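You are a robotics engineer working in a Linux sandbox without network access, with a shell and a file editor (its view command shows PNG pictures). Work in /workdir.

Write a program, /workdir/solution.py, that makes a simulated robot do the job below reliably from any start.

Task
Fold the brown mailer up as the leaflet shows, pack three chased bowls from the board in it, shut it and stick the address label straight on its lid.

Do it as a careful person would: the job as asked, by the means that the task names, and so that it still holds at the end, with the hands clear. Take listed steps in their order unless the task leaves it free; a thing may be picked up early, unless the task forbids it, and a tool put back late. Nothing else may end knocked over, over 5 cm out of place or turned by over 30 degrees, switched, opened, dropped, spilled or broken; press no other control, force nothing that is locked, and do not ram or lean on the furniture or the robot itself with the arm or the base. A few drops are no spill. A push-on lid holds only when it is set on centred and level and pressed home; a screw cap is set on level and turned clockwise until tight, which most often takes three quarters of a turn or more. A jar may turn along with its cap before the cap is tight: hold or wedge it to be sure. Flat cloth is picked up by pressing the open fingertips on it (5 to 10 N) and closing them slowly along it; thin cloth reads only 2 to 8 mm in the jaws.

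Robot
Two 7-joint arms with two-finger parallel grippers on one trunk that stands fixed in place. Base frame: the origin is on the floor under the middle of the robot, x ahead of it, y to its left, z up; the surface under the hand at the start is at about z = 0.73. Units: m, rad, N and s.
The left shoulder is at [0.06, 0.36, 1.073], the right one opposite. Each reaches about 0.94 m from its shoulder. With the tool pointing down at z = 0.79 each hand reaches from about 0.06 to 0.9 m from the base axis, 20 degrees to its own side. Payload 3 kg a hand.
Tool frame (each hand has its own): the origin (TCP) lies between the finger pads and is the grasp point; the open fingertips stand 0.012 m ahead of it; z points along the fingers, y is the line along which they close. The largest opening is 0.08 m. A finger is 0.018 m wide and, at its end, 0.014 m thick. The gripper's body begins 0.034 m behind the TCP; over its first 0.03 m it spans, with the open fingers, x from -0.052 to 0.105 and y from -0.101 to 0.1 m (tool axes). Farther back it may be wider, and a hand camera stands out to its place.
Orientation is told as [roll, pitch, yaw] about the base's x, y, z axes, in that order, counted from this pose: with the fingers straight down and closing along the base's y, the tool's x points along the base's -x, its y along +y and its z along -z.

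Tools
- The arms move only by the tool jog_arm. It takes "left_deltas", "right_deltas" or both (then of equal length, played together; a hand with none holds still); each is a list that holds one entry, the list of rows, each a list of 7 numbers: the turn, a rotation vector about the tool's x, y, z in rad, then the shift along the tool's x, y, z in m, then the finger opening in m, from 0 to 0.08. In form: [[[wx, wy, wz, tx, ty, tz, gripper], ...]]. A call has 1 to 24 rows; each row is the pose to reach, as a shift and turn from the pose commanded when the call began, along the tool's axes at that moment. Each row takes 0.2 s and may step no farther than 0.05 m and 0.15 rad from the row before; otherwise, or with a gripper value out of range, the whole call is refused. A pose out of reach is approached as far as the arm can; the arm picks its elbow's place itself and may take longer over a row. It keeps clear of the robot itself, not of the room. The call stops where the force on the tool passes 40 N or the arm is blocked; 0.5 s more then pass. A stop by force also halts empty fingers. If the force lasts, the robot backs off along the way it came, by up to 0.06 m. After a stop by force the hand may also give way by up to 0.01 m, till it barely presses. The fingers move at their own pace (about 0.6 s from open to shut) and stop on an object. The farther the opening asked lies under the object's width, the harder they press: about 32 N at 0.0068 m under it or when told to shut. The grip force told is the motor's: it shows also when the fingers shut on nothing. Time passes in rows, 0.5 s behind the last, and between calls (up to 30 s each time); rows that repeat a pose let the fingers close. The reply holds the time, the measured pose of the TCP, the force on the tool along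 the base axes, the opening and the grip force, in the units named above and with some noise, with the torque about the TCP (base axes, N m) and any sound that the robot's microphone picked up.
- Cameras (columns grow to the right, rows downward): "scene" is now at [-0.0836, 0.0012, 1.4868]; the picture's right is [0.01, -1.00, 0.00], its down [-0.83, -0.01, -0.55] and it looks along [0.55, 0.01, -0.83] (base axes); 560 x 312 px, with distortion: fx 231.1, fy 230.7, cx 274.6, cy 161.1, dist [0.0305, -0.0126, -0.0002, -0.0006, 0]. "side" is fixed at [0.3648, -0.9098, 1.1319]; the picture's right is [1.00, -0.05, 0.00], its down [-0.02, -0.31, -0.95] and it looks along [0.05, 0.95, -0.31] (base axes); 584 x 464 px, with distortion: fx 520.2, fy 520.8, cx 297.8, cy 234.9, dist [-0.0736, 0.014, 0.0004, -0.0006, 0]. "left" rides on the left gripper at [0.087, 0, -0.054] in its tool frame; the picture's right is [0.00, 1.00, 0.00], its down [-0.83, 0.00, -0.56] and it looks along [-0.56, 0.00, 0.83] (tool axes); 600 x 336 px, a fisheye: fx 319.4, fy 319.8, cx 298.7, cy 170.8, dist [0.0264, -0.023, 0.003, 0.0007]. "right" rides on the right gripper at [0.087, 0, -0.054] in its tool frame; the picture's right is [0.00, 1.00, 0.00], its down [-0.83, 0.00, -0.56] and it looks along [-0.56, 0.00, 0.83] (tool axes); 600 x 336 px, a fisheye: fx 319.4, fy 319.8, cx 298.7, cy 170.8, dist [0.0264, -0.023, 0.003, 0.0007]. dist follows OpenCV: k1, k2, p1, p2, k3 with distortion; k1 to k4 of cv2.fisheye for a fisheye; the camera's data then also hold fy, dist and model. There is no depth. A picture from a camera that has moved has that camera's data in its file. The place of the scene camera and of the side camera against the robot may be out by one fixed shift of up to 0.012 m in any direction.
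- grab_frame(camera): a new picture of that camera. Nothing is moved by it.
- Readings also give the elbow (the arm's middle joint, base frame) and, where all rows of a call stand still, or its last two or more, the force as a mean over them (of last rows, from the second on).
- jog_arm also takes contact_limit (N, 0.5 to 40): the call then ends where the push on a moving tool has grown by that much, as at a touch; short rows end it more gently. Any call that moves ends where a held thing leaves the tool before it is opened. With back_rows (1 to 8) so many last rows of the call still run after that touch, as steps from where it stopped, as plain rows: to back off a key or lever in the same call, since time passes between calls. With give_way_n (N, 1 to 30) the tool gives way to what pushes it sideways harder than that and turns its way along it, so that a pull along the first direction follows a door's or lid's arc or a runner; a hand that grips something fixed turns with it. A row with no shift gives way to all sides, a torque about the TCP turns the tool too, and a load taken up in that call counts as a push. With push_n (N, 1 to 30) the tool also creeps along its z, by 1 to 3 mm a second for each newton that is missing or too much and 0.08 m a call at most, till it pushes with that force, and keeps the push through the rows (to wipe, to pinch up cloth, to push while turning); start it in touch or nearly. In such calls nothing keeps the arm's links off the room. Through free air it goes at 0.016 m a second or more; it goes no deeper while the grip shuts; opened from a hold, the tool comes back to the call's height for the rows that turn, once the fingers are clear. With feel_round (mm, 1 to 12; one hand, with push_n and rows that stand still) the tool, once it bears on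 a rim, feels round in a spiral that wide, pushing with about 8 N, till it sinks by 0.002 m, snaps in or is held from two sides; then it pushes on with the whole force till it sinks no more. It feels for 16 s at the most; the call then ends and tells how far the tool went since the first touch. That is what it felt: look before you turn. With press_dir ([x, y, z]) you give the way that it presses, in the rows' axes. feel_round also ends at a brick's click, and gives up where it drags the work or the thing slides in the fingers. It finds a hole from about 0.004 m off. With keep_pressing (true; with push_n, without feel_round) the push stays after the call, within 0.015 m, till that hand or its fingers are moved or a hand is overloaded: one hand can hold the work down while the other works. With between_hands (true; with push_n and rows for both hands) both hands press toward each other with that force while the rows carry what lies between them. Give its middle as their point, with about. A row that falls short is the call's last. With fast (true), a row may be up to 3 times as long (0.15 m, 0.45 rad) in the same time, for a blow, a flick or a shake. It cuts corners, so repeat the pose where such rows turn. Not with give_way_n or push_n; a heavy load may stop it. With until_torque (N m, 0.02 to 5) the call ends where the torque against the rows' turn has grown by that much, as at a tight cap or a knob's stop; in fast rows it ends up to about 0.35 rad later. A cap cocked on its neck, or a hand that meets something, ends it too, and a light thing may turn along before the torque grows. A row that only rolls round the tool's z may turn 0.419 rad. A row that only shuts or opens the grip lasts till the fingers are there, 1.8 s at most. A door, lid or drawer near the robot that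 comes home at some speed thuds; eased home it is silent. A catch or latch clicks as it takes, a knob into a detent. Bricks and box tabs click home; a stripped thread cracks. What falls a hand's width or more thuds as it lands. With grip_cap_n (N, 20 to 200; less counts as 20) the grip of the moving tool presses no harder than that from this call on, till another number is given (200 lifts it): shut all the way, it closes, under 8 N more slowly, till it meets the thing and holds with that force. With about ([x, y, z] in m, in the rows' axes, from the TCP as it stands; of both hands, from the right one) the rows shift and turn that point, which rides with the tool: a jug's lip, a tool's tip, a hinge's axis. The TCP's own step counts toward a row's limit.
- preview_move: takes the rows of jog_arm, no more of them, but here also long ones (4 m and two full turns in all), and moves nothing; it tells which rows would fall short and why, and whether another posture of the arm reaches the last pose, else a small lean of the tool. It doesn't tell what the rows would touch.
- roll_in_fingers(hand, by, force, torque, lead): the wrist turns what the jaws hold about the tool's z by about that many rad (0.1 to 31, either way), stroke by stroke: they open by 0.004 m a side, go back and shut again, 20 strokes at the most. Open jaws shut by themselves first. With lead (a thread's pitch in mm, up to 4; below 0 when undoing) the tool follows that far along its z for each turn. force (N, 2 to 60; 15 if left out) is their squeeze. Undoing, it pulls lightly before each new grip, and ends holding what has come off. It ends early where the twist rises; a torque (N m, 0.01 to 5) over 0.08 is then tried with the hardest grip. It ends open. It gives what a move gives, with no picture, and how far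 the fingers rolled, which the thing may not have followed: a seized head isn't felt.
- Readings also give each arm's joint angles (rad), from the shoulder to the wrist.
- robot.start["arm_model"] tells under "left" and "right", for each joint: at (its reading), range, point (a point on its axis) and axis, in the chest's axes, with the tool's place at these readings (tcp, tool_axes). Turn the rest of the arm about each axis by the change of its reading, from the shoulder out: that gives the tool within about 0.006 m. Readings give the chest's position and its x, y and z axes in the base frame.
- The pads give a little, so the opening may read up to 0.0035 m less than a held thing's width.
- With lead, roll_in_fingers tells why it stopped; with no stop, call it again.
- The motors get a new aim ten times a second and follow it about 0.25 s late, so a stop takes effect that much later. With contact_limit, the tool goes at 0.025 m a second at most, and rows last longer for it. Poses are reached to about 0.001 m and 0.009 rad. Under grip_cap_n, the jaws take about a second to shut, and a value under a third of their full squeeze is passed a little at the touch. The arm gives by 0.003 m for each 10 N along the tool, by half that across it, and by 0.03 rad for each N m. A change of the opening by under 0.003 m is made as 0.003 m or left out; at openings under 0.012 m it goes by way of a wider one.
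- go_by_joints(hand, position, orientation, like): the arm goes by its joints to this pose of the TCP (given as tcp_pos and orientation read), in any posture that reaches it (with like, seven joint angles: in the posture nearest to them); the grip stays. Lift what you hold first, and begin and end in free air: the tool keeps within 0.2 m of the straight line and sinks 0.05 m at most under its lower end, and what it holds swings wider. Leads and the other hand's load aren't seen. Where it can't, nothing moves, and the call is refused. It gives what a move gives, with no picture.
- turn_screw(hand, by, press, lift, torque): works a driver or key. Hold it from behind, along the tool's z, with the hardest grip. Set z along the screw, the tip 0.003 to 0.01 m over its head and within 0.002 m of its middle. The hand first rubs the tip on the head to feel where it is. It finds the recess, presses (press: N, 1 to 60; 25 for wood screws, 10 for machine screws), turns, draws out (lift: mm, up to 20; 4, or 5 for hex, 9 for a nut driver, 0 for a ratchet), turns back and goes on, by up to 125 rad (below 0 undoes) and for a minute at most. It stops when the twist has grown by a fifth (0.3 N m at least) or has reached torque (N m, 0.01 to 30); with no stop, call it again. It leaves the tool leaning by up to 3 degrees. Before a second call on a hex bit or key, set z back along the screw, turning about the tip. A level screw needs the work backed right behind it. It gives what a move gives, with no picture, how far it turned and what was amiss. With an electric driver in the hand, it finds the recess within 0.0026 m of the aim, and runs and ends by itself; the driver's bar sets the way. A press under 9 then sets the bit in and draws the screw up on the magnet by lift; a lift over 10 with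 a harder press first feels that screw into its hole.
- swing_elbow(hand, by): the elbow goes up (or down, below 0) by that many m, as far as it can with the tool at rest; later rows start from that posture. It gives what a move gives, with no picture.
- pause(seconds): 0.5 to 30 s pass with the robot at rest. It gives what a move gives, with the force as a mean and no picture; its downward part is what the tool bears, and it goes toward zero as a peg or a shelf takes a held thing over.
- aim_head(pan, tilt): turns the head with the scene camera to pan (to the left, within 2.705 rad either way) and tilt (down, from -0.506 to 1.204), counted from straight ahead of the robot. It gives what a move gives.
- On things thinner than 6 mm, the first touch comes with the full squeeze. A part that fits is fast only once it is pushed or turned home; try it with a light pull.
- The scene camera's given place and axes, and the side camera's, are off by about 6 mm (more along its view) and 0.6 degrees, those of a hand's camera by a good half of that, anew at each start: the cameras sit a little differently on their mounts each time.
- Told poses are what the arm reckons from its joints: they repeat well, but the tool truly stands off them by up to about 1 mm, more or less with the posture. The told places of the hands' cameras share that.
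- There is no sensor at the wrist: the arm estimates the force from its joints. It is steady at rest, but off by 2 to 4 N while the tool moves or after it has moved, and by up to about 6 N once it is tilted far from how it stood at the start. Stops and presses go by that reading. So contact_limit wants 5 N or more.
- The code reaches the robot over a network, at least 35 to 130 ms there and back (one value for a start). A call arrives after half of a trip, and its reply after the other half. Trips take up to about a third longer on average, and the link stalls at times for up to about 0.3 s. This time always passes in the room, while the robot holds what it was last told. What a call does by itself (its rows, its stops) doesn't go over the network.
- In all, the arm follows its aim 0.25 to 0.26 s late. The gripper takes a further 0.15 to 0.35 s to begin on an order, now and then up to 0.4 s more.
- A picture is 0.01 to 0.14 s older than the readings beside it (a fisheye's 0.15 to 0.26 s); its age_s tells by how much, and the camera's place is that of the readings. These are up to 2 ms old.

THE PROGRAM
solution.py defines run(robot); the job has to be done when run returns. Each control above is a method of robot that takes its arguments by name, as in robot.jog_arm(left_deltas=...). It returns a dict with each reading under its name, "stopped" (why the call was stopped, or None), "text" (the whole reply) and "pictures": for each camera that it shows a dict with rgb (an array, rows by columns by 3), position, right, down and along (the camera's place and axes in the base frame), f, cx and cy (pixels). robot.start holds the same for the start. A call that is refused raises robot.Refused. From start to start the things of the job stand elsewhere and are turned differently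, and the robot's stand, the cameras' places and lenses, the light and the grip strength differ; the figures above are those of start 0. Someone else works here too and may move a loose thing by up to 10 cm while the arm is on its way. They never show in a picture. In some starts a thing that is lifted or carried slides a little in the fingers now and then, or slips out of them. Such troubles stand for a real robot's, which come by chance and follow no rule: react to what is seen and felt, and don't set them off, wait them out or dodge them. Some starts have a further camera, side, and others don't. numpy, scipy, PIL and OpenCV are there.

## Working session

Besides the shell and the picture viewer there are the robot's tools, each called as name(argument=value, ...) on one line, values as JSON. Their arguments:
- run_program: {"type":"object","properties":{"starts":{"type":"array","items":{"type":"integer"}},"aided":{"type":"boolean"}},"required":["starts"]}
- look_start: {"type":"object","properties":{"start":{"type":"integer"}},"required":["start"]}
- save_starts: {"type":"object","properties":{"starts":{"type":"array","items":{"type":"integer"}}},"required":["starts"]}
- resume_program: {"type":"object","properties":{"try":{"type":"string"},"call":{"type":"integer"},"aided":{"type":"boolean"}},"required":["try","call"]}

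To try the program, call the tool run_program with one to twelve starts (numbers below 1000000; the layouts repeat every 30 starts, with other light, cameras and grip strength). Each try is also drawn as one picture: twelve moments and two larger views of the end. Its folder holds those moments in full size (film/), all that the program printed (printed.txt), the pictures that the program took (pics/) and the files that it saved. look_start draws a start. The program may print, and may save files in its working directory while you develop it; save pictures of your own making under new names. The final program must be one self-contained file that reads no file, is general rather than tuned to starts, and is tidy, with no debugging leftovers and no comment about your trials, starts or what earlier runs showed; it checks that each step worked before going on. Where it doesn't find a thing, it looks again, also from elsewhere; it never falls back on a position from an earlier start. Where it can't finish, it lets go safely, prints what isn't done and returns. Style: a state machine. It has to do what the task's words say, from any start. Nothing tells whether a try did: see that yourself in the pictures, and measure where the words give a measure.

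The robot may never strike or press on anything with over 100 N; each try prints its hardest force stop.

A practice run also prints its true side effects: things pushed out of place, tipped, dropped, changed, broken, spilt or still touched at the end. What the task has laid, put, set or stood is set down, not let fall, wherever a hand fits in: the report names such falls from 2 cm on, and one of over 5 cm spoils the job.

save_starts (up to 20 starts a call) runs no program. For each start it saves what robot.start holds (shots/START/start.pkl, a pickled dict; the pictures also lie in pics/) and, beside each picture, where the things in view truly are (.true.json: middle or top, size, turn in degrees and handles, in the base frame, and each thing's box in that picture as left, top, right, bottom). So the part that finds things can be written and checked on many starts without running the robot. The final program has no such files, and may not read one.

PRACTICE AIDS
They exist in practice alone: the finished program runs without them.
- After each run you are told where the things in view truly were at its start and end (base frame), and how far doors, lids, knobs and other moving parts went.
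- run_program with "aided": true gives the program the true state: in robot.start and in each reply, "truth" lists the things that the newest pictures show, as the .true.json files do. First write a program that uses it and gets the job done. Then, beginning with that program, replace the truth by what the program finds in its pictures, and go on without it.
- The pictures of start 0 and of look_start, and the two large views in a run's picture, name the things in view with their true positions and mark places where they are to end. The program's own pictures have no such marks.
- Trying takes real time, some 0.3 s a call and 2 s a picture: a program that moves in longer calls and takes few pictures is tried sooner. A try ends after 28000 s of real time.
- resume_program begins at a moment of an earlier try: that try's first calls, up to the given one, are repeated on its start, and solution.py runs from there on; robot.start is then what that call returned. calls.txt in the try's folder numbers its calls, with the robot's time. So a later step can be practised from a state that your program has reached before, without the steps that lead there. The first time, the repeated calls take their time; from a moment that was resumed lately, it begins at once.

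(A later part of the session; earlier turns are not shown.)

View /workdir/v/a.png

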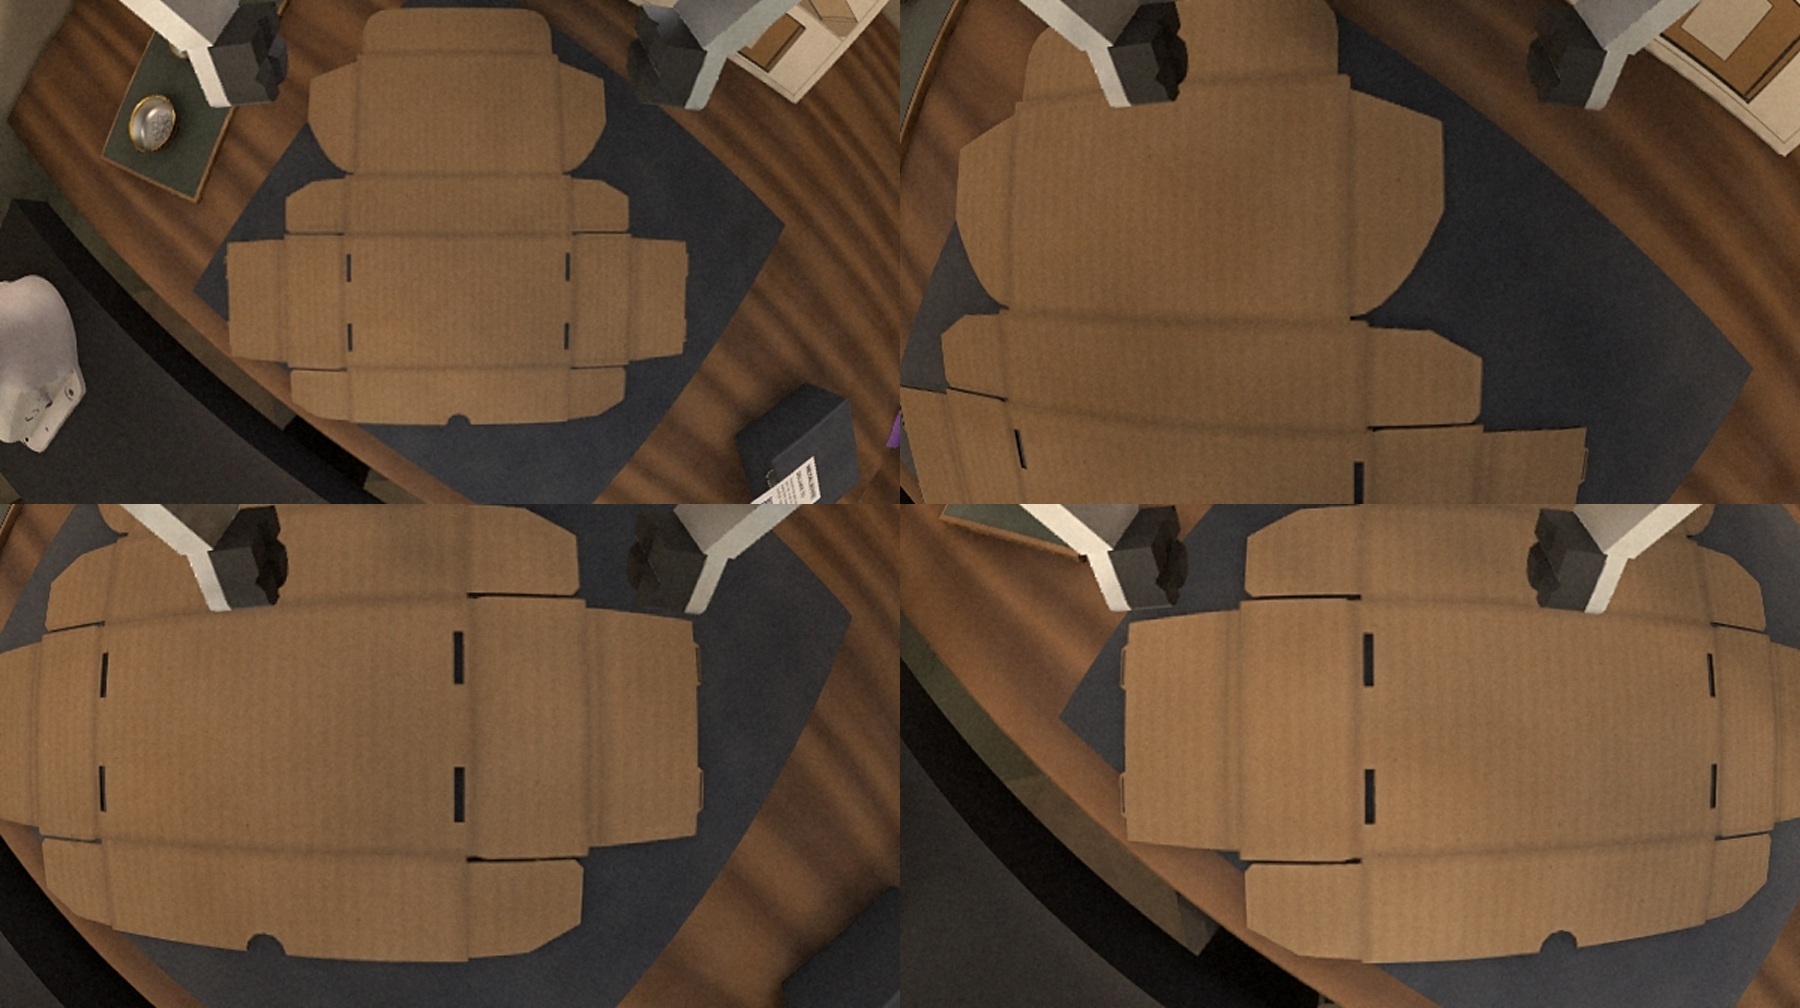

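View /workdir/v/b.png

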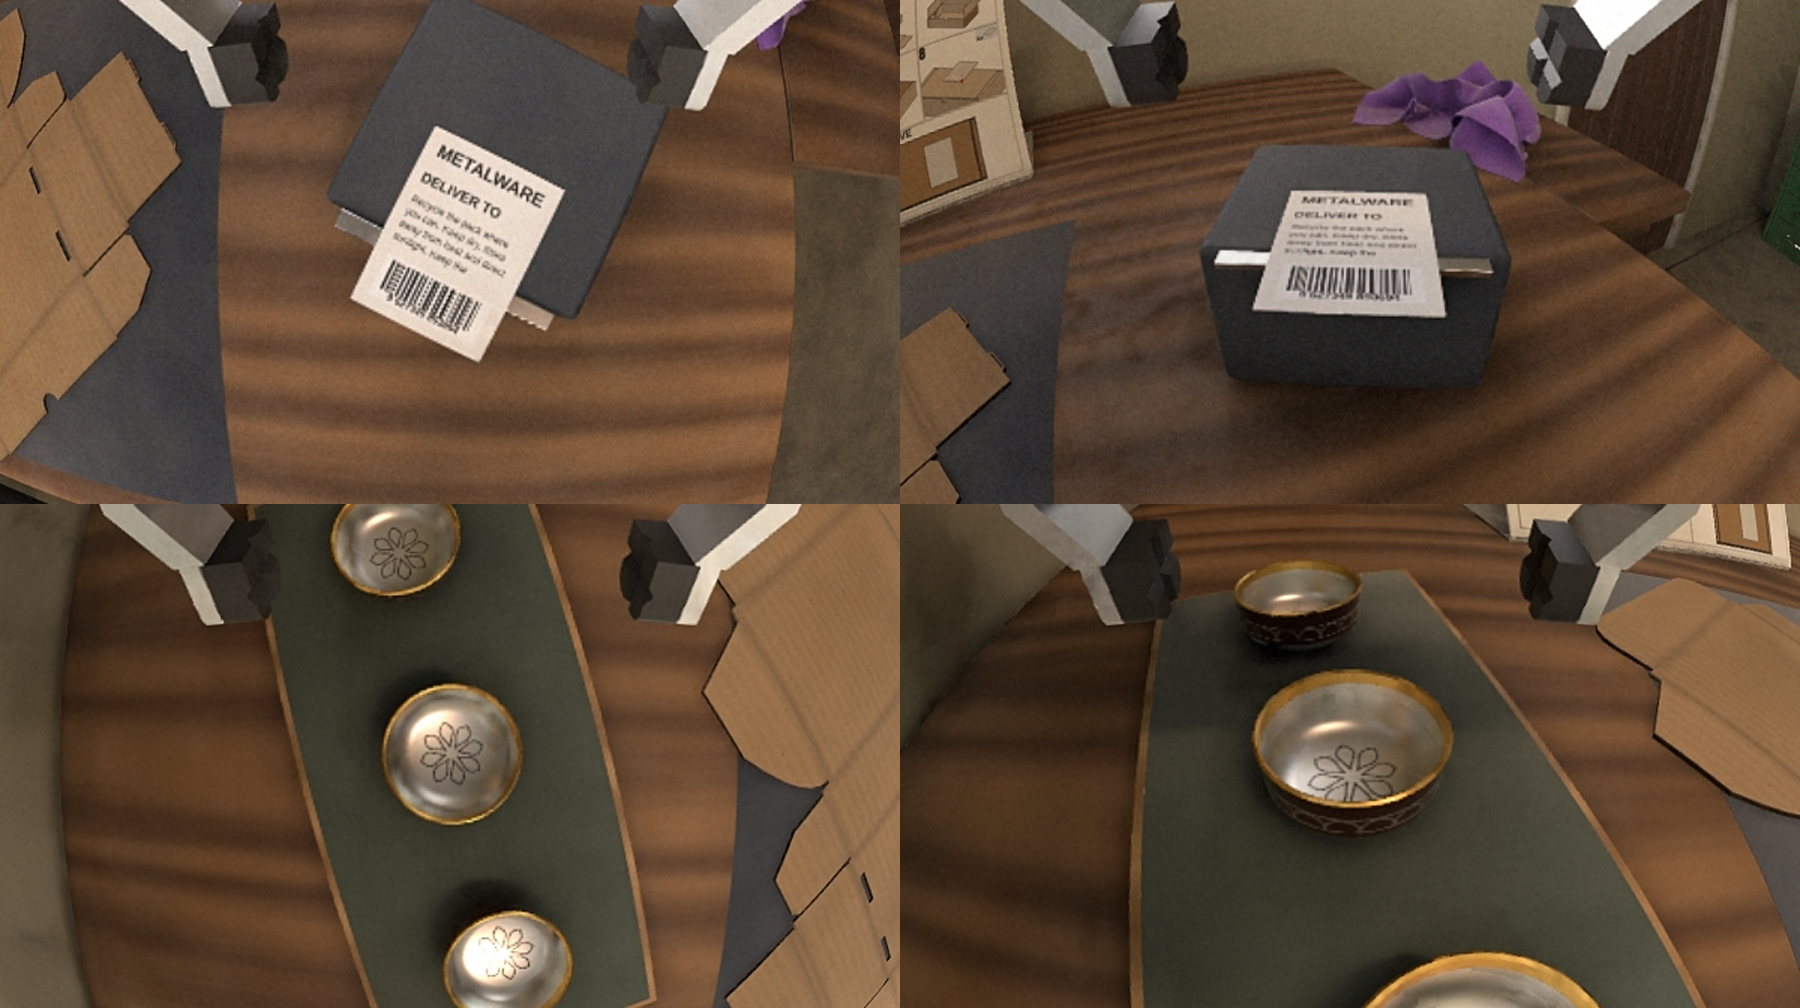

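```bash
cd /workdir; cat > geo.py <<'EOF'
import json,pickle,glob,numpy as np,collections
acc=collections.defaultdict(list)
def add(things,M=None):
    m=[t for t in things if t['name']=='brown mailer']
    if not m: return
    m=m[0]; c=np.array(m['centre']); 
    ax=[t for t in things if 'right' in t['name'] and 'axis' in t]
    a=np.radians(m['yaw'])
    R=np.array([[np.cos(a),-np.sin(a),0],[np.sin(a),np.cos(a),0],[0,0,1]])
    for t in things:
        if 'pivot' in t:
            h=t.get('handles',[t['centre']])[0]
            acc[t['name']].append(np.r_[R.T@(np.array(t['centre'])-c),R.T@(np.array(t['pivot'])-c),R.T@t['axis'],R.T@(np.array(h)-c),t['shut_open'],t['now']])
for s in range(30):
    th=[]
    for c in ['scene','left','right','side']:
        th+=json.load(open(f'shots/{s}/pics/000_{c}.true.json'))['things']
    add(th)
for f in glob.glob('runs/003_start0/*.pkl'):
    add(pickle.load(open(f,'rb'))['truth']+[{'name':'brown mailer','centre':[0.393,0.005,0.731],'yaw':-53}])
np.set_printoptions(precision=1,suppress=True,linewidth=200)
for k,v in sorted(acc.items()):
    v=np.array(v); m=v.mean(0)
    print(k[13:].ljust(18),len(v),'c',m[:3]*1000,'piv',m[3:6]*1000,'ax',m[6:9],'h',m[9:12]*1000,m[12:], v[:,3:5].std(0)*1000)
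EOF
python3 geo.py
cat > cam.py <<'EOF'
import numpy as np, cv2
def project(c,P):
    P=np.asarray(P,float)-c['position']
    X=P@c['right'];Y=P@c['down'];Z=P@c['along']
    d=c['dist']
    if c['model']=='fisheye':
        r=np.hypot(X,Y)+1e-12; th=np.arctan2(r,Z); t2=th*th
        td=th*(1+t2*(d[0]+t2*(d[1]+t2*(d[2]+t2*d[3]))))
        x=X/r*td;y=Y/r*td
    else:
        x=X/Z;y=Y/Z;r2=x*x+y*y
        k=1+r2*(d[0]+r2*(d[1]+r2*d[4]))
        x,y=x*k+2*d[2]*x*y+d[3]*(r2+2*x*x), y*k+d[2]*(r2+2*y*y)+2*d[3]*x*y
    return np.stack([c['f']*x+c['cx'],c['fy']*y+c['cy']],-1)
def ortho(c,o,ex,ey,xr,yr,res):
    xs=np.arange(xr[0],xr[1],res); ys=np.arange(yr[1],yr[0],-res)
    P=np.asarray(o)+xs[None,:,None]*np.asarray(ex)+ys[:,None,None]*np.asarray(ey)
    uv=project(c,P).astype(np.float32)
    return cv2.remap(c['rgb'],uv[...,0],uv[...,1],cv2.INTER_CUBIC)
EOF
python3 -c "
from cam import *
import pickle
a=np.radians(-53); ex=np.array([np.cos(a),np.sin(a),0]); ey=np.array([-ex[1],ex[0],0])
for n in ['blank0','blank2','blank3']:
    c=pickle.load(open(f'runs/003_start0/{n}.pkl','rb'))['pictures']['right']
    res=0.0003
    im=ortho(c,[0.393,0.005,0.733],ex,ey,(-0.23,0.23),(-0.13,0.29),res)[...,::-1].copy()
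    im=cv2.convertScaleAbs(im,alpha=1.4)
    for x in range(-220,230,20):
        u=int((x/1000+0.23)/res); cv2.line(im,(u,0),(u,im.shape[0]),(255,255,0),1) if x%100==0 else None; cv2.line(im,(u,0),(u,15),(255,255,0),1); cv2.putText(im,str(x),(u-14,28),0,0.4,(255,255,255),1)
    for y in range(-120,290,20):
        v=int((0.29-y/1000)/res); cv2.line(im,(0,v),(im.shape[1],v),(255,255,0),1) if y%100==0 else None; cv2.line(im,(0,v),(15,v),(255,255,0),1); cv2.putText(im,str(y),(18,v+4),0,0.4,(255,255,255),1)
    cv2.imwrite(f'v/o_{n}.png',im)
"
```

```text
back wall          104 c [-0.2 85.6  0. ] piv [-0.2 58.9  0. ] ax [1. 0. 0.] h [-0.2 85.6  0. ] [90.  0.  0.] [0.4 0.4]
front wall         57 c [ -0.  -85.2   0. ] piv [ -0.1 -59.1   0. ] ax [-1.  0.  0.] h [ -0.  -85.2   0. ] [90.  0.  0.] [0.6 0.4]
left back ear      25 c [-126.2   84.7    0. ] piv [-100.1   86.3    0. ] ax [-0.  1.  0.] h [-147.1   80.4    0. ] [90.  0.  0.] [0.3 0.5]
left front ear     53 c [-125.8  -84.5    0. ] piv [-99.8 -86.5   0. ] ax [-0.  1.  0.] h [-147.   -80.5    0. ] [90.  0.  0.] [0.5 0.7]
left inner wall    62 c [-189.4   -0.2    0. ] piv [-163.4   -0.2    0. ] ax [-0.  1.  0.] h [-207.6   -0.4    0. ] [90.  0.  0.] [0.3 0.9]
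left lid wing      28 c [-111.2  171.5    0. ] piv [-92.1 168.4   0. ] ax [0. 1. 0.] h [-127.9  184.1    0. ] [90.  0.  0.] [0.8 0.5]
left outer wall    30 c [-130.3   -0.3    0. ] piv [-103.5   -0.2    0. ] ax [-0.  1.  0.] h [-130.3   -0.3    0. ] [90.  0.  0.] [0.3 0.8]
left wall top      49 c [-160.    -0.2    0. ] piv [-156.5   -0.2    0. ] ax [-0.  1.  0.] h [-160.    -0.2    0. ] [90.  0.  0.] [0.3 1.1]
lid                77 c [ -0.2 169.4   0. ] piv [ -0.1 112.1   0. ] ax [1. 0. 0.] h [ -0.2 169.4   0. ] [90.  0.  0.] [0.7 0.5]
right back ear     128 c [125.8  84.2   0. ] piv [99.9 86.3  0. ] ax [ 0. -1.  0.] h [146.8  80.4   0. ] [90.  0.  0.] [0.5 0.5]
right front ear    83 c [125.9 -84.2   0. ] piv [ 99.9 -86.    0. ] ax [ 0. -1.  0.] h [146.9 -80.1   0. ] [90.  0.  0.] [0.5 0.5]
right inner wall   106 c [189.1   0.2   0. ] piv [162.9   0.1   0. ] ax [ 0. -1.  0.] h [207.3   0.3   0. ] [90.  0.  0.] [0.4 0.7]
right lid wing     113 c [111.1 171.2   0. ] piv [ 91.8 167.9   0. ] ax [ 0. -1.  0.] h [127.7 184.2   0. ] [90.  0.  0.] [0.9 0.7]
right outer wall   123 c [129.8   0.1   0. ] piv [103.1  -0.    0. ] ax [ 0. -1.  0.] h [129.8   0.1   0. ] [90.  0.  0.] [0.3 0.6]
right wall top     114 c [159.7   0.2   0. ] piv [156.3   0.2   0. ] ax [ 0. -1.  0.] h [159.7   0.2   0. ] [90.  0.  0.] [0.3 0.6]
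tuck flap          44 c [  0.1 249.9   0. ] piv [  0.1 226.6   0. ] ax [ 1. -0.  0.] h [  0.1 265.    0. ] [90.  0.  0.] [1.3 0.5]
```

View /workdir/v/o_blank0.png

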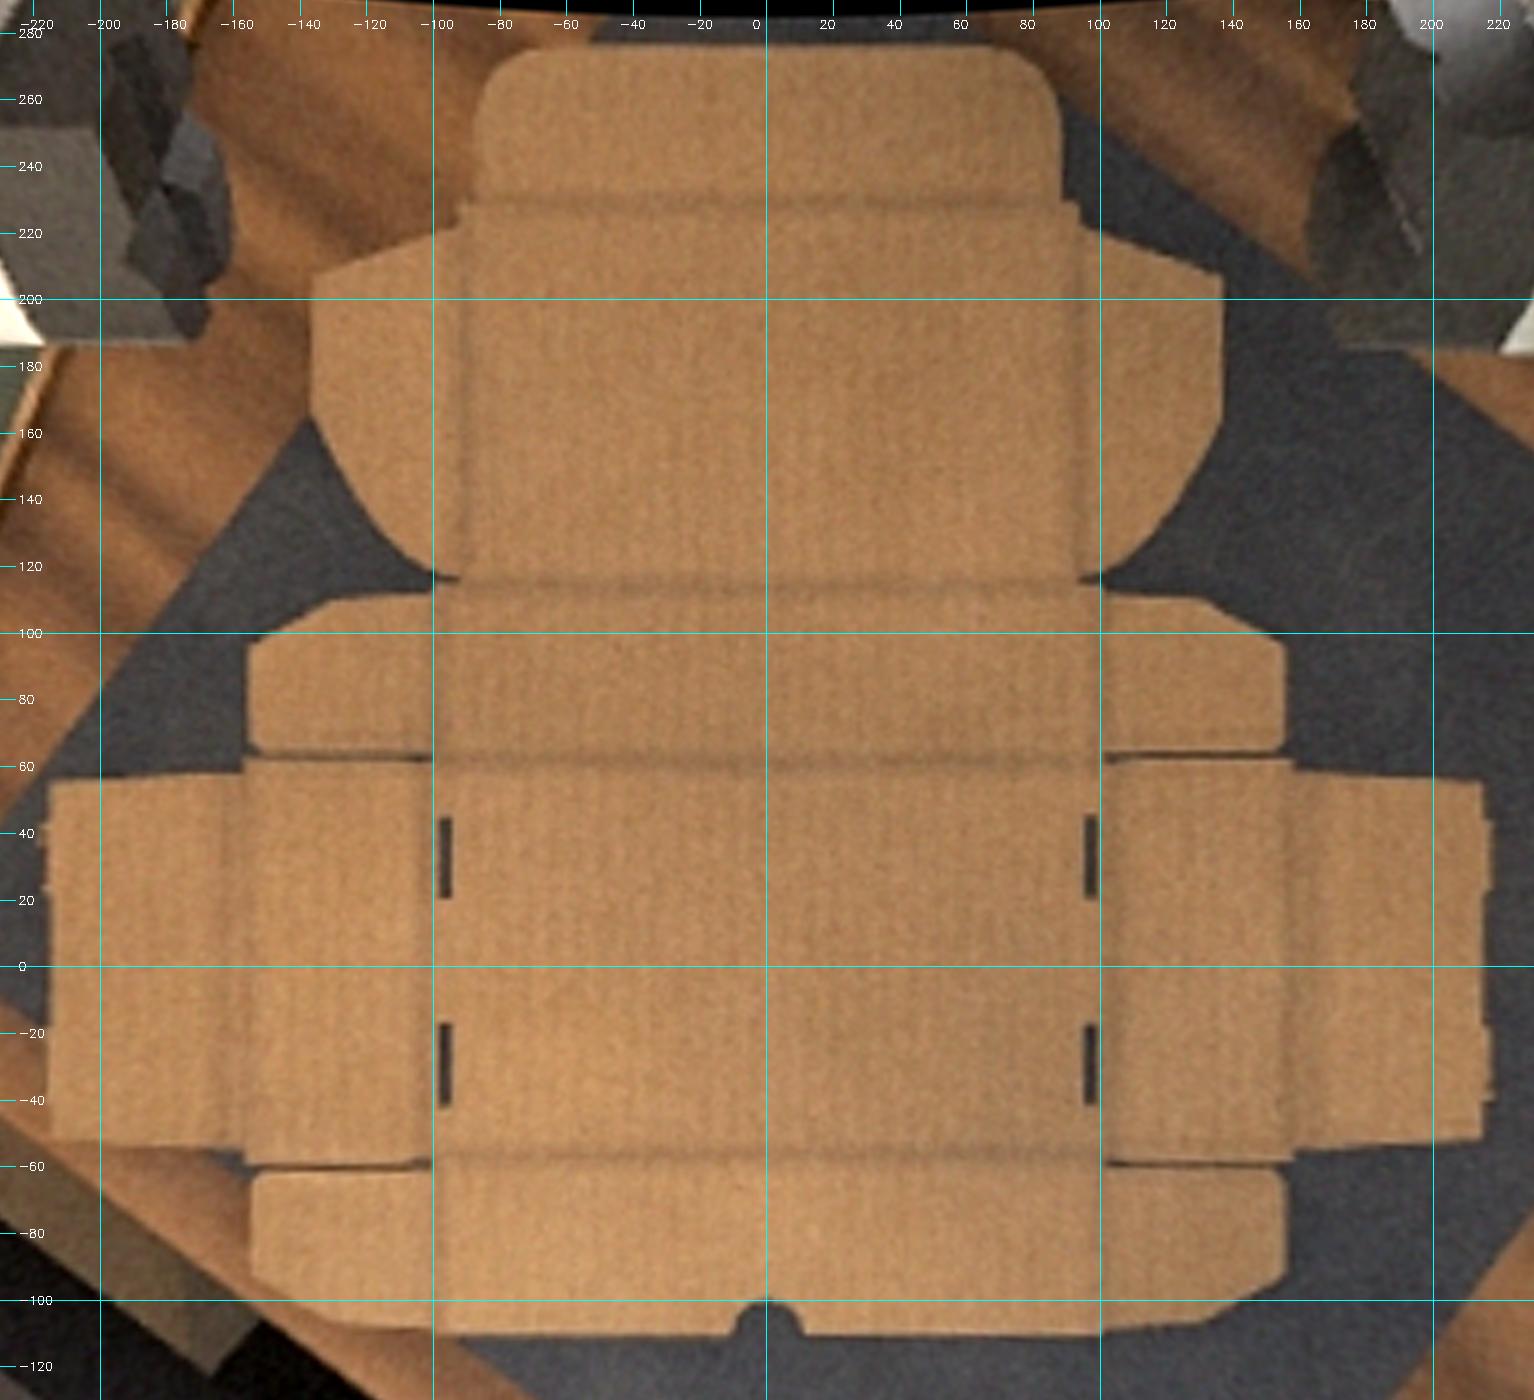

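```bash
cd /workdir; pip list 2>/dev/null | head -40; which gcc g++ cc; python3 --version; python3 -c "
import cv2,numpy as np
ims=[cv2.resize(cv2.imread(f'shots/{s}/pics/000_side.png'),(584,464)) for s in [0,1,3,5,9,28]]
cv2.imwrite('v/a.png',np.vstack([np.hstack(ims[:3]),np.hstack(ims[3:])]))
"
```

```text
Python 3.13.15which: no gcc in (/usr/local/sbin:/usr/local/bin:/usr/sbin:/usr/bin:/sbin:/bin)
which: no g++ in (/usr/local/sbin:/usr/local/bin:/usr/sbin:/usr/bin:/sbin:/bin)
which: no cc in (/usr/local/sbin:/usr/local/bin:/usr/sbin:/usr/bin:/sbin:/bin)
```

View /workdir/v/a.png

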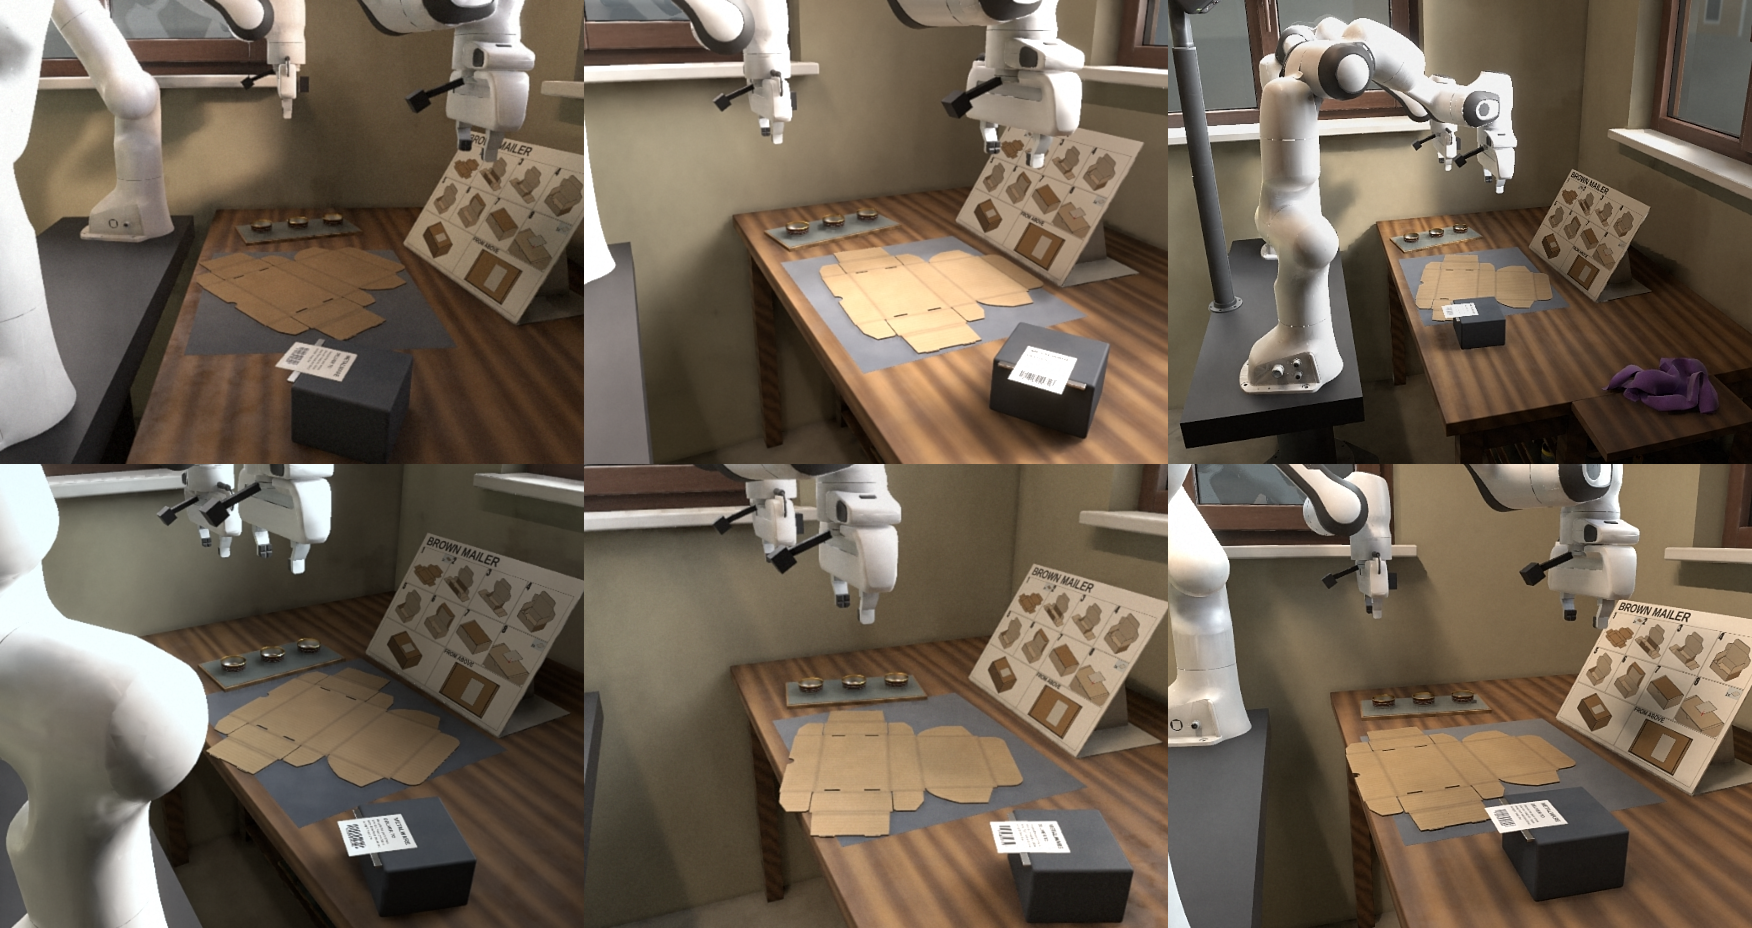

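```bash
mkdir -p /workdir/dev; cd /workdir/dev; cat > lib0.py <<'EOF'
import numpy as np, cv2, json, pickle
from scipy.spatial.transform import Rotation as Rot
np.set_printoptions(precision=1,suppress=True,linewidth=200)
R0=np.diag([-1.,1,-1])
def ori2R(o): return Rot.from_euler('xyz',o).as_matrix()@R0
def R2ori(R): return Rot.from_matrix(R@R0).as_euler('xyz')
def rot(axis,deg):
    a={'x':[1,0,0],'y':[0,1,0],'z':[0,0,1]}.get(axis,axis) if isinstance(axis,str) else axis
    a=np.array(a,float); return Rot.from_rotvec(a/np.linalg.norm(a)*np.radians(deg)).as_matrix()
def V(*a): return np.array(a,float)
CAM=np.array([0.087,0,-0.054])
def look_pose(campos,target,up):
    a=np.array(target,float)-campos; a/=np.linalg.norm(a)
    d=-np.array(up,float); d-=a*(d@a); d/=np.linalg.norm(d)
    r=np.cross(d,a)
    C=np.array([[0,1,0],[-0.8271,0,-0.5619],[-0.5619,0,0.8271]]).T
    R=np.stack([r,d,a],1)@C.T
    return campos-R@CAM,R
class Bot:
    def __init__(s,robot):
        s.r=robot; s.last=robot.start; s.cmd={}; s.n=0; s.truth={}
        for h in('left','right'): s.sync(h); 
        s.grip={h:float(np.clip(s.last[h+'_gripper_width'],0,0.08)) for h in('left','right')}
        s.note(robot.start)
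    def note(s,r):
        for t in r.get('truth') or []: s.truth[t['name']]=t
    def pose(s,h): return np.array(s.last[h+'_tcp_pos']),ori2R(s.last[h+'_orientation'])
    def sync(s,h): s.cmd[h]=s.pose(h)
    def force(s,h): return np.array(s.last[h+'_contact_force'])
    def path(s,h,wps,step,astep):
        p,R=s.cmd[h]; g=s.grip[h]; out=[]
        for w in wps:
            p1=p if w[0] is None else np.array(w[0],float); R1=R if w[1] is None else w[1]
            g=w[2] if len(w)>2 and w[2] is not None else g
            rv=Rot.from_matrix(R.T@R1).as_rotvec()
            n=max(1,int(np.ceil(max(np.linalg.norm(p1-p)/step,np.linalg.norm(rv)/astep)-1e-6)))
            for i in range(1,n+1): out.append((p+(p1-p)*i/n,R@Rot.from_rotvec(rv*i/n).as_matrix(),g))
            p,R=p1,R1
        return out
    def move(s,left=None,right=None,step=0.045,astep=0.14,**kw):
        P={h:s.path(h,w,step,astep) for h,w in(('left',left),('right',right)) if w is not None}
        n=max(len(v) for v in P.values())
        for v in P.values(): v+= [v[-1]]*(n-len(v))
        for i in range(0,n,24):
            a={}
            for h,v in P.items():
                p0,Rr=s.cmd[h]
                a[h+'_deltas']=[[list(map(float,np.r_[Rot.from_matrix(Rr.T@R).as_rotvec(),Rr.T@(p-p0),g])) for p,R,g in v[i:i+24]]]
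            r=s.r.jog_arm(**a,**kw); s.last=r; s.note(r)
            for h,v in P.items():
                e=v[i:i+24][-1]; s.cmd[h]=e[:2]; s.grip[h]=e[2]
                if r['stopped'] or 'push_n' in kw or 'give_way_n' in kw: s.sync(h)
            if r['stopped']: break
        return r
    def show(s,tag,hs=('left','right')):
        o=f'[{tag}] t={s.last["time"]}'
        for h in hs:
            p,R=s.pose(h); e=(p-s.cmd[h][0])*1000; ea=np.degrees(Rot.from_matrix(R@s.cmd[h][1].T).as_rotvec())
            o+=f' | {h[0]} p={p*1000} e={e} ea={ea} F={s.force(h)} w={s.last[h+"_gripper_width"]*1000:.1f}'
        if s.last['stopped']: o+=' STOP '+str(s.last['stopped'])
        print(o)
    def shot(s,cam,name=None):
        g=s.r.grab_frame(camera=cam); s.note(g)
        if name: cv2.imwrite(name+'.png',g['pictures'][cam]['rgb'][...,::-1]); pickle.dump(g,open(name+'.pkl','wb'))
        return g
    def angles(s,cam='scene',name=None):
        g=s.shot(cam,name)
        o=[]
        for t in g.get('truth') or []:
            if 'now' in t and abs(t['now'])>0.4: o.append(f"{t['name'][13:]}={t['now']:.0f}")
            if t['name']=='brown mailer': o.append(f"M={t['centre']},{t['yaw']},{t['tilt']}")
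        print('    ',name or '',' '.join(o))
EOF
cat > e1.py <<'EOF'
def run(robot):
    b=Bot(robot)
    M=V(*b.truth['brown mailer']['centre']); print(M,b.truth['brown mailer']['yaw'])
    r=b.move(left=[(V(0.5,0.2,0.95),R0,0.0)],right=[(V(0.5,-0.2,0.95),R0,0.0)])
    print(r.keys()); print(r['text'][-600:]); b.show('a')
    # look at the left hand with the right camera
    H=V(0.5,0.2,0.99)
    p,R=look_pose(H+V(0,-0.3,0.0),H,[0,0,-1])
    p,R=look_pose(H+V(0,-0.3,0.05),H,[0,0,-1])
    b.move(left=[(None,None,0.04)],right=[(p,R@np.eye(3))]); b.show('b'); b.shot('right','hand0')
    b.move(left=[(None,rot('z',-90)@R0,0.04)]); b.show('c'); b.shot('right','hand1')
    b.move(left=[(None,rot('z',-45)@R0,0.0)]); b.show('c'); b.shot('right','hand2')
    b.move(left=[(V(0.5,0.2,0.95),R0,0.0)],right=[(V(0.5,-0.2,0.95),R0,0.0)]); b.show('d')
    Rl=rot('z',-90)@R0; Rr=rot('z',90)@R0
    b.move(left=[(M+V(0,0.03,0.1),Rl),(M+V(0,0.03,0.025),Rl)],right=[(M+V(0,-0.235,0.1),Rr),(M+V(0,-0.235,0.025),Rr)]); b.show('e')
    r=b.move(left=[(M+V(0,0.03,0.0),Rl)],step=0.002,contact_limit=5); b.show('f'); print(r['text'][-300:])
    r=b.move(left=[(None,None)]*4,push_n=10,keep_pressing=True); b.show('g'); print(r['text'][-300:])
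    r=b.move(right=[(M+V(0,-0.235,0.0),Rr)],step=0.002,contact_limit=5); b.show('h')
    r=b.move(right=[(None,None)]*4); b.show('h2')
    p=b.pose('right')[0]
    b.move(right=[(p+V(0,0,0.002),Rr)]); b.show('i')
    b.angles('side','s0'); b.shot('right','r0')
    r=b.move(right=[(p+V(0,0.02,0.002),Rr)],step=0.001,contact_limit=5); b.show('j')
    p=b.pose('right')[0]
    for k in range(1,6):
        a=np.radians(6*k); L=0.111
        b.move(right=[(p+V(0,L*(1-np.cos(a))+0.0005*k,L*np.sin(a)),Rr)],step=0.003); b.show('k');b.angles('side',f's{k}')
EOF
cat > mk <<'EOF'
#!/bin/bash
cd /workdir/dev; cat "$@" > ../solution.py; python3 -c "import ast;ast.parse(open('../solution.py').read())"
EOF
chmod +x mk; ./mk lib0.py e1.py
```

```text
(no output)
```

run_program(starts=[19], aided=true)

```text
start 19: the program ran to its end; ended at 36 s after 27 calls; force stops 0; side effects: parcel is still touched; picture: runs/004_start19/film.png
truly, at the start (base frame, m): brown mailer middle [0.546, 0.001, 0.731], turned -90.0 degrees; chased bowl middle [0.619, 0.35, 0.751], turned -71.0 degrees; brown mailer inside top [0.55, 0.001, 0.733], turned -90.0 degrees; chased bowl middle [0.529, 0.318, 0.751], turned -71.0 degrees; chased bowl middle [0.709, 0.381, 0.751], turned -71.0 degrees; address label middle [0.528, -0.323, 0.805], turned -92.0 degrees; brown mailer right front ear middle [0.462, -0.125, 0.731], turned to -0.0 degrees (shut 90.0, open 0.0); brown mailer front wall middle [0.461, 0.001, 0.731], turned to 0.0 degrees (shut 90.0, open 0.0); brown mailer right outer wall middle [0.546, -0.129, 0.731], turned to -0.0 degrees (shut 90.0, open 0.0); brown mailer right wall top middle [0.546, -0.159, 0.731], turned to 0.0 degrees (shut 90.0, open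 0.0); brown mailer right inner wall middle [0.546, -0.188, 0.731], turned to 0.0 degrees (shut 90.0, open 0.0); brown mailer right back ear middle [0.631, -0.125, 0.731], turned to 0.0 degrees (shut 90.0, open 0.0); brown mailer back wall middle [0.632, 0.001, 0.731], turned to -0.0 degrees (shut 90.0, open 0.0); brown mailer left front ear middle [0.462, 0.127, 0.731], turned to -0.0 degrees (shut 90.0, open 0.0); brown mailer left outer wall middle [0.546, 0.131, 0.731], turned to -0.0 degrees (shut 90.0, open 0.0); board middle [0.619, 0.35, 0.735], turned -71.0 degrees
truly, at the end (base frame, m): brown mailer middle [0.546, 0.001, 0.731], turned -90.0 degrees; chased bowl middle [0.619, 0.35, 0.751], turned -71.0 degrees; brown mailer inside top [0.55, 0.001, 0.733], turned -90.0 degrees; chased bowl middle [0.529, 0.318, 0.751], turned -71.0 degrees; chased bowl middle [0.709, 0.381, 0.751], turned -71.0 degrees; address label middle [0.528, -0.323, 0.805], turned -92.0 degrees; brown mailer right inner wall middle [0.547, -0.189, 0.732], turned to -0.0 degrees (shut 90.0, open 0.0); brown mailer right wall top middle [0.547, -0.159, 0.732], turned to -0.0 degrees (shut 90.0, open 0.0); brown mailer back wall middle [0.632, 0.001, 0.731], turned to -0.0 degrees (shut 90.0, open 0.0); brown mailer front wall middle [0.461, 0.001, 0.732], turned to 0.0 degrees (shut 90.0, open 0.0); brown mailer left outer wall middle [0.546, 0.131, 0.732], turned to 0.0 degrees (shut 90.0, open 0.0); brown mailer right outer wall middle [0.547, -0.129, 0.732], turned to 0.0 degrees (shut 90.0, open 0.0); brown mailer left back ear middle [0.631, 0.127, 0.732], turned to 0.0 degrees (shut 90.0, open 0.0); brown mailer left front ear middle [0.462, 0.126, 0.732], turned to 0.0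 degrees (shut 90.0, open 0.0); brown mailer left wall top middle [0.546, 0.16, 0.732], turned to -0.0 degrees (shut 90.0, open 0.0); brown mailer right front ear middle [0.462, -0.125, 0.732], turned to 0.0 degrees (shut 90.0, open 0.0)
truly, parts that move: brown mailer right front ear turns from 90 (shut) to 0 (open) degrees: -0 at the start, -0 to -0 on the way, 0 at the end; brown mailer front wall turns from 90 (shut) to 0 (open) degrees: 0 at the start, 0 to 0 on the way, 0 at the end; brown mailer right outer wall turns from 90 (shut) to 0 (open) degrees: -0 at the start, -0 to -0 on the way, 0 at the end; brown mailer right wall top turns from 90 (shut) to 0 (open) degrees: 0 at the start, 0 to 0 on the way, -0 at the end; brown mailer right inner wall turns from 90 (shut) to 0 (open) degrees: 0 at the start, 0 to 0 on the way, -0 at the end; brown mailer right back ear turns from 90 (shut) to 0 (open) degrees: 0 at the start, 0 to 0 on the way, 0 at the end; brown mailer back wall turns from 90 (shut) to 0 (open) degrees: -0 at the start, -0 to -0 on the way, -0 at the end; brown mailer left front ear turns from 90 (shut) to 0 (open) degrees: -0 at the start, -0 to -0 on the way, 0 at the end
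=[0. 0. 0.] ea=[0. 0. 0.] F=[-2.   2.1  8.7] w=0.0 | r p=[ 545.2 -234.5  755.9] e=[-0.8 -0.5 -0.1] ea=[-0.2  0.  -0.1] F=[-0.2 -1.7  2. ] w=0.0
: [0.229, 0.511, 0.019, 2.346, -0.047, 0.288, -1.279]
right_elbow: [0.2802, -0.3071, 1.3079]
left joints allow a turn about the tool's z of: [3.316, -3.665]
chest position: [-0.0004, 0.0001, 1.0731]
chest axes: [[1.0, 0.0, 0.0002], [0.0, 1.0, 0.0], [-0.0002, 0.0, 1.0]]
head pan, tilt: [0.044, 0.826]
[h] t=21.4 | l p=[546.8  30.6 744.9] e=[0. 0. 0.] ea=[0. 0. 0.] F=[-3.2  2.9 10.8] w=0.0 | r p=[ 545.5 -235.1  755.5] e=[0. 0. 0.] ea=[0. 0. 0.] F=[ 0.7 -1.5  2.6] w=0.0 STOP stopped in row 3 (right hand): the force on the tool changed by as much as was asked; the commanded pose now lies on the row's line, as far along as the tool got
[h2] t=22.8 | l p=[546.8  30.6 744.9] e=[0. 0. 0.] ea=[0. 0. 0.] F=[-3.1  2.5 10.9] w=0.0 | r p=[ 545.5 -235.1  755.6] e=[0.  0.  0.1] ea=[ 0.1 -0.  -0. ] F=[ 0.5 -2.2  2.5] w=0.0
[i] t=23.6 | l p=[546.8  30.6 744.9] e=[0. 0. 0.] ea=[0. 0. 0.] F=[-2.7  1.8 10.3] w=0.0 | r p=[ 545.2 -234.8  757.1] e=[-0.3  0.3 -0.5] ea=[ 0.2 -0.  -0.1] F=[ 0.7 -1.8  1.1] w=0.0
     s0 M=[0.546, 0.001, 0.731],-90.0,0
[j] t=28.4 | l p=[546.8  30.6 744.9] e=[0. 0. 0.] ea=[0. 0. 0.] F=[-2.2  1.9  8.9] w=0.0 | r p=[ 545.1 -214.3  757.6] e=[-0.4  0.8  0. ] ea=[ 0.2 -0.  -0.1] F=[ 0.1 -3.9  0.8] w=0.0
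[k] t=29.8 | l p=[546.8  30.6 744.9] e=[0. 0. 0.] ea=[0. 0. 0.] F=[-3.   2.7 11.2] w=0.0 | r p=[ 544.7 -212.3  768.7] e=[-0.4  0.9 -0.5] ea=[ 0.2 -0.  -0.1] F=[ 0.2 -4.1  0.4] w=0.0
     s1 M=[0.546, 0.001, 0.731],-90.0,0
[k] t=31.3 | l p=[546.8  30.5 744.9] e=[ 0.  -0.1  0. ] ea=[0. 0. 0.] F=[-2.9  2.5 10.6] w=0.0 | r p=[ 544.4 -210.3  780.1] e=[-0.7  0.6 -0.6] ea=[ 0.2 -0.  -0.1] F=[-0.2 -1.9  0.7] w=0.0
     s2 M=[0.546, 0.001, 0.731],-90.0,0
[k] t=32.8 | l p=[546.8  30.5 744.9] e=[ 0.  -0.1  0. ] ea=[0. 0. 0.] F=[-2.9  2.6 10.9] w=0.0 | r p=[ 544.5 -207.1  791.3] e=[-0.6  0.3 -0.6] ea=[ 0.2 -0.  -0.1] F=[ 0.2 -0.9  0.6] w=0.0
     s3 M=[0.546, 0.001, 0.731],-90.0,0
[k] t=34.3 | l p=[546.8  30.5 744.9] e=[ 0.  -0.1  0. ] ea=[0. 0. 0.] F=[-3.5  2.7 11.3] w=0.0 | r p=[ 544.6 -201.9  802.7] e=[-0.5  0.8 -0. ] ea=[ 0.2 -0.  -0.1] F=[-0.4 -1.   0.4] w=0.0
     s4 M=[0.546, 0.001, 0.731],-90.0,0
[k] t=35.8 | l p=[546.8  30.5 744.9] e=[ 0.  -0.1  0. ] ea=[0. 0. 0.] F=[-3.1  2.6 11.3] w=0.0 | r p=[ 544.3 -196.8  812.9] e=[-0.8  0.1 -0.2] ea=[ 0.2 -0.  -0.1] F=[ 0.6 -1.4 -0.5] w=0.0
     s5 M=[0.546, 0.001, 0.731],-90.0,0
```

```bash
cd /workdir/runs/004_start19; head -32 printed.txt | cut -c1-420; python3 -c "
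import cv2,numpy as np
def L(n): return cv2.resize(cv2.rotate(cv2.imread(n+'.png'),cv2.ROTATE_180),None,fx=1.5,fy=1.5,interpolation=cv2.INTER_CUBIC)
cv2.imwrite('/workdir/v/a.png',np.vstack([np.hstack([L('hand0'),L('hand1')]),np.hstack([L('hand2'),L('r0')])]))
"
```

```text
[0.5 0.  0.7] -90.0
dict_keys(['stopped', 'text', 'time', 'left_tcp_pos', 'left_orientation', 'left_contact_force', 'left_wrist_torque', 'left_gripper_width', 'left_finger_force', 'left_joint angles', 'left_elbow', 'right_tcp_pos', 'right_orientation', 'right_contact_force', 'right_wrist_torque', 'right_gripper_width', 'right_finger_force', 'right_joint angles', 'right_elbow', "left joints allow a turn about the tool's z of", "right joi
93]
right_tcp_pos: [0.4991, -0.1998, 0.9497]
right_orientation: [0.002, 0.0, 0.004]
right_contact_force: [-0.6, -1.3, -0.2]
right_wrist_torque: [0.15, 0.13, -0.12]
right_gripper_width: 0.0
right_finger_force: 31.0
right_joint angles: [0.393, -0.052, -0.045, 2.48, 0.0, 0.712, 0.346]
right_elbow: [0.1221, -0.3378, 1.3929]
left joints allow a turn about the tool's z of: [3.84, -1.745]
right joints allow a turn about the tool's z of: [1.745, -4.014]
chest position: [-0.0004, 0.0004, 1.0731]
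chest axes: [[1.0, 0.0, 0.0002], [0.0, 1.0, -0.0003], [-0.0002, 0.0003, 1.0]]
head pan, tilt: [0.044, 0.826]
[a] t=1.4 | l p=[500.1 199.8 950.7] e=[ 0.1 -0.2  0.7] ea=[ 0.1 -0.1  0.3] F=[-1.6  1.8 -0.4] w=0.0 | r p=[ 499.1 -199.8  949.7] e=[-0.9  0.2 -0.3] ea=[0.1 0.  0.2] F=[-0.6 -1.3 -0.2] w=0.0
[b] t=4.6 | l p=[500.  200.1 950.3] e=[0.  0.1 0.3] ea=[ 0.1 -0.1  0.2] F=[-1.1  1.1 -0.6] w=40.0 | r p=[ 499.5   -1.3 1065.3] e=[-0.5 -0.4 -0.4] ea=[-0.2 -0.   0.2] F=[ 1.4 -0.2 -1.8] w=0.0
[c] t=7.7 | l p=[499.9 199.7 949.8] e=[-0.1 -0.3 -0.2] ea=[ 0.2 -0.  -0.2] F=[ 0.2  0.6 -1. ] w=40.0 | r p=[ 499.5   -1.  1065.5] e=[-0.5 -0.1 -0.2] ea=[-0.2  0.1  0.1] F=[ 1.4 -0.4 -2. ] w=0.0
[c] t=9.6 | l p=[500.  200.2 949.9] e=[ 0.   0.2 -0.1] ea=[-0.2 -0.   0.2] F=[-0.2  0.5 -1. ] w=0.0 | r p=[ 499.5   -1.  1065.5] e=[-0.5 -0.1 -0.2] ea=[-0.2  0.1  0.1] F=[ 1.4 -0.5 -1.8] w=0.0
[d] t=12.9 | l p=[500.  200.  949.9] e=[ 0.   0.  -0.1] ea=[-0.  -0.1 -0.2] F=[ 0.2 -0.1 -0.5] w=0.0 | r p=[ 499.6 -200.5  950.3] e=[-0.4 -0.5  0.3] ea=[-0.2 -0.3 -0.1] F=[-0.8  0.   1.8] w=0.0
[e] t=16.4 | l p=[545.9  30.9 756.1] e=[-0.1 -0.1  0.1] ea=[ 0.   0.  -0.1] F=[-1.5  1.4 -0.8] w=0.0 | r p=[ 545.6 -234.5  755.9] e=[-0.4 -0.5 -0.1] ea=[-0.4  0.1 -0.1] F=[-0.2 -1.5  1.4] w=0.0
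[f] t=18.8 | l p=[546.5  30.7 745. ] e=[0. 0. 0.] ea=[0. 0. 0.] F=[-1.4  0.4  0.4] w=0.0 | r p=[ 545.3 -234.6  755.9] e=[-0.7 -0.6 -0.1] ea=[-0.3  0.  -0.1] F=[-0.3 -1.7  2.1] w=0.0 STOP stopped in row 9 (left hand): the force on the tool changed by as much as was asked; the commanded pose now lies on the row's line, as far along as the tool got
5]
chest position: [-0.0002, 0.0001, 1.0731]
chest axes: [[1.0, 0.0, 0.0], [0.0, 1.0, 0.0], [0.0, 0.0, 1.0]]
head pan, tilt: [0.044, 0.826]
stopped in row 9 (left hand): the force on the tool changed by as much as was asked; the commanded pose now lies on the row's line, as far along as the tool got
[g] t=20.2 | l p=[546.8  30.6 744.9] e=[0. 0. 0.] ea=[0. 0. 0.] F=[-2.   2.1  8.7] w=0.0 | r p=[ 545.2 -234.5  755.9] e=[-0.8 -0.5 -0.1] ea=[-0.2  0.  -0.1] F=[-0.2 -1.7  2. ] w=0.0
: [0.229, 0.511, 0.019, 2.346, -0.047, 0.288, -1.279]
right_elbow: [0.2802, -0.3071, 1.3079]
left joints allow a turn about the tool's z of: [3.316, -3.665]
```

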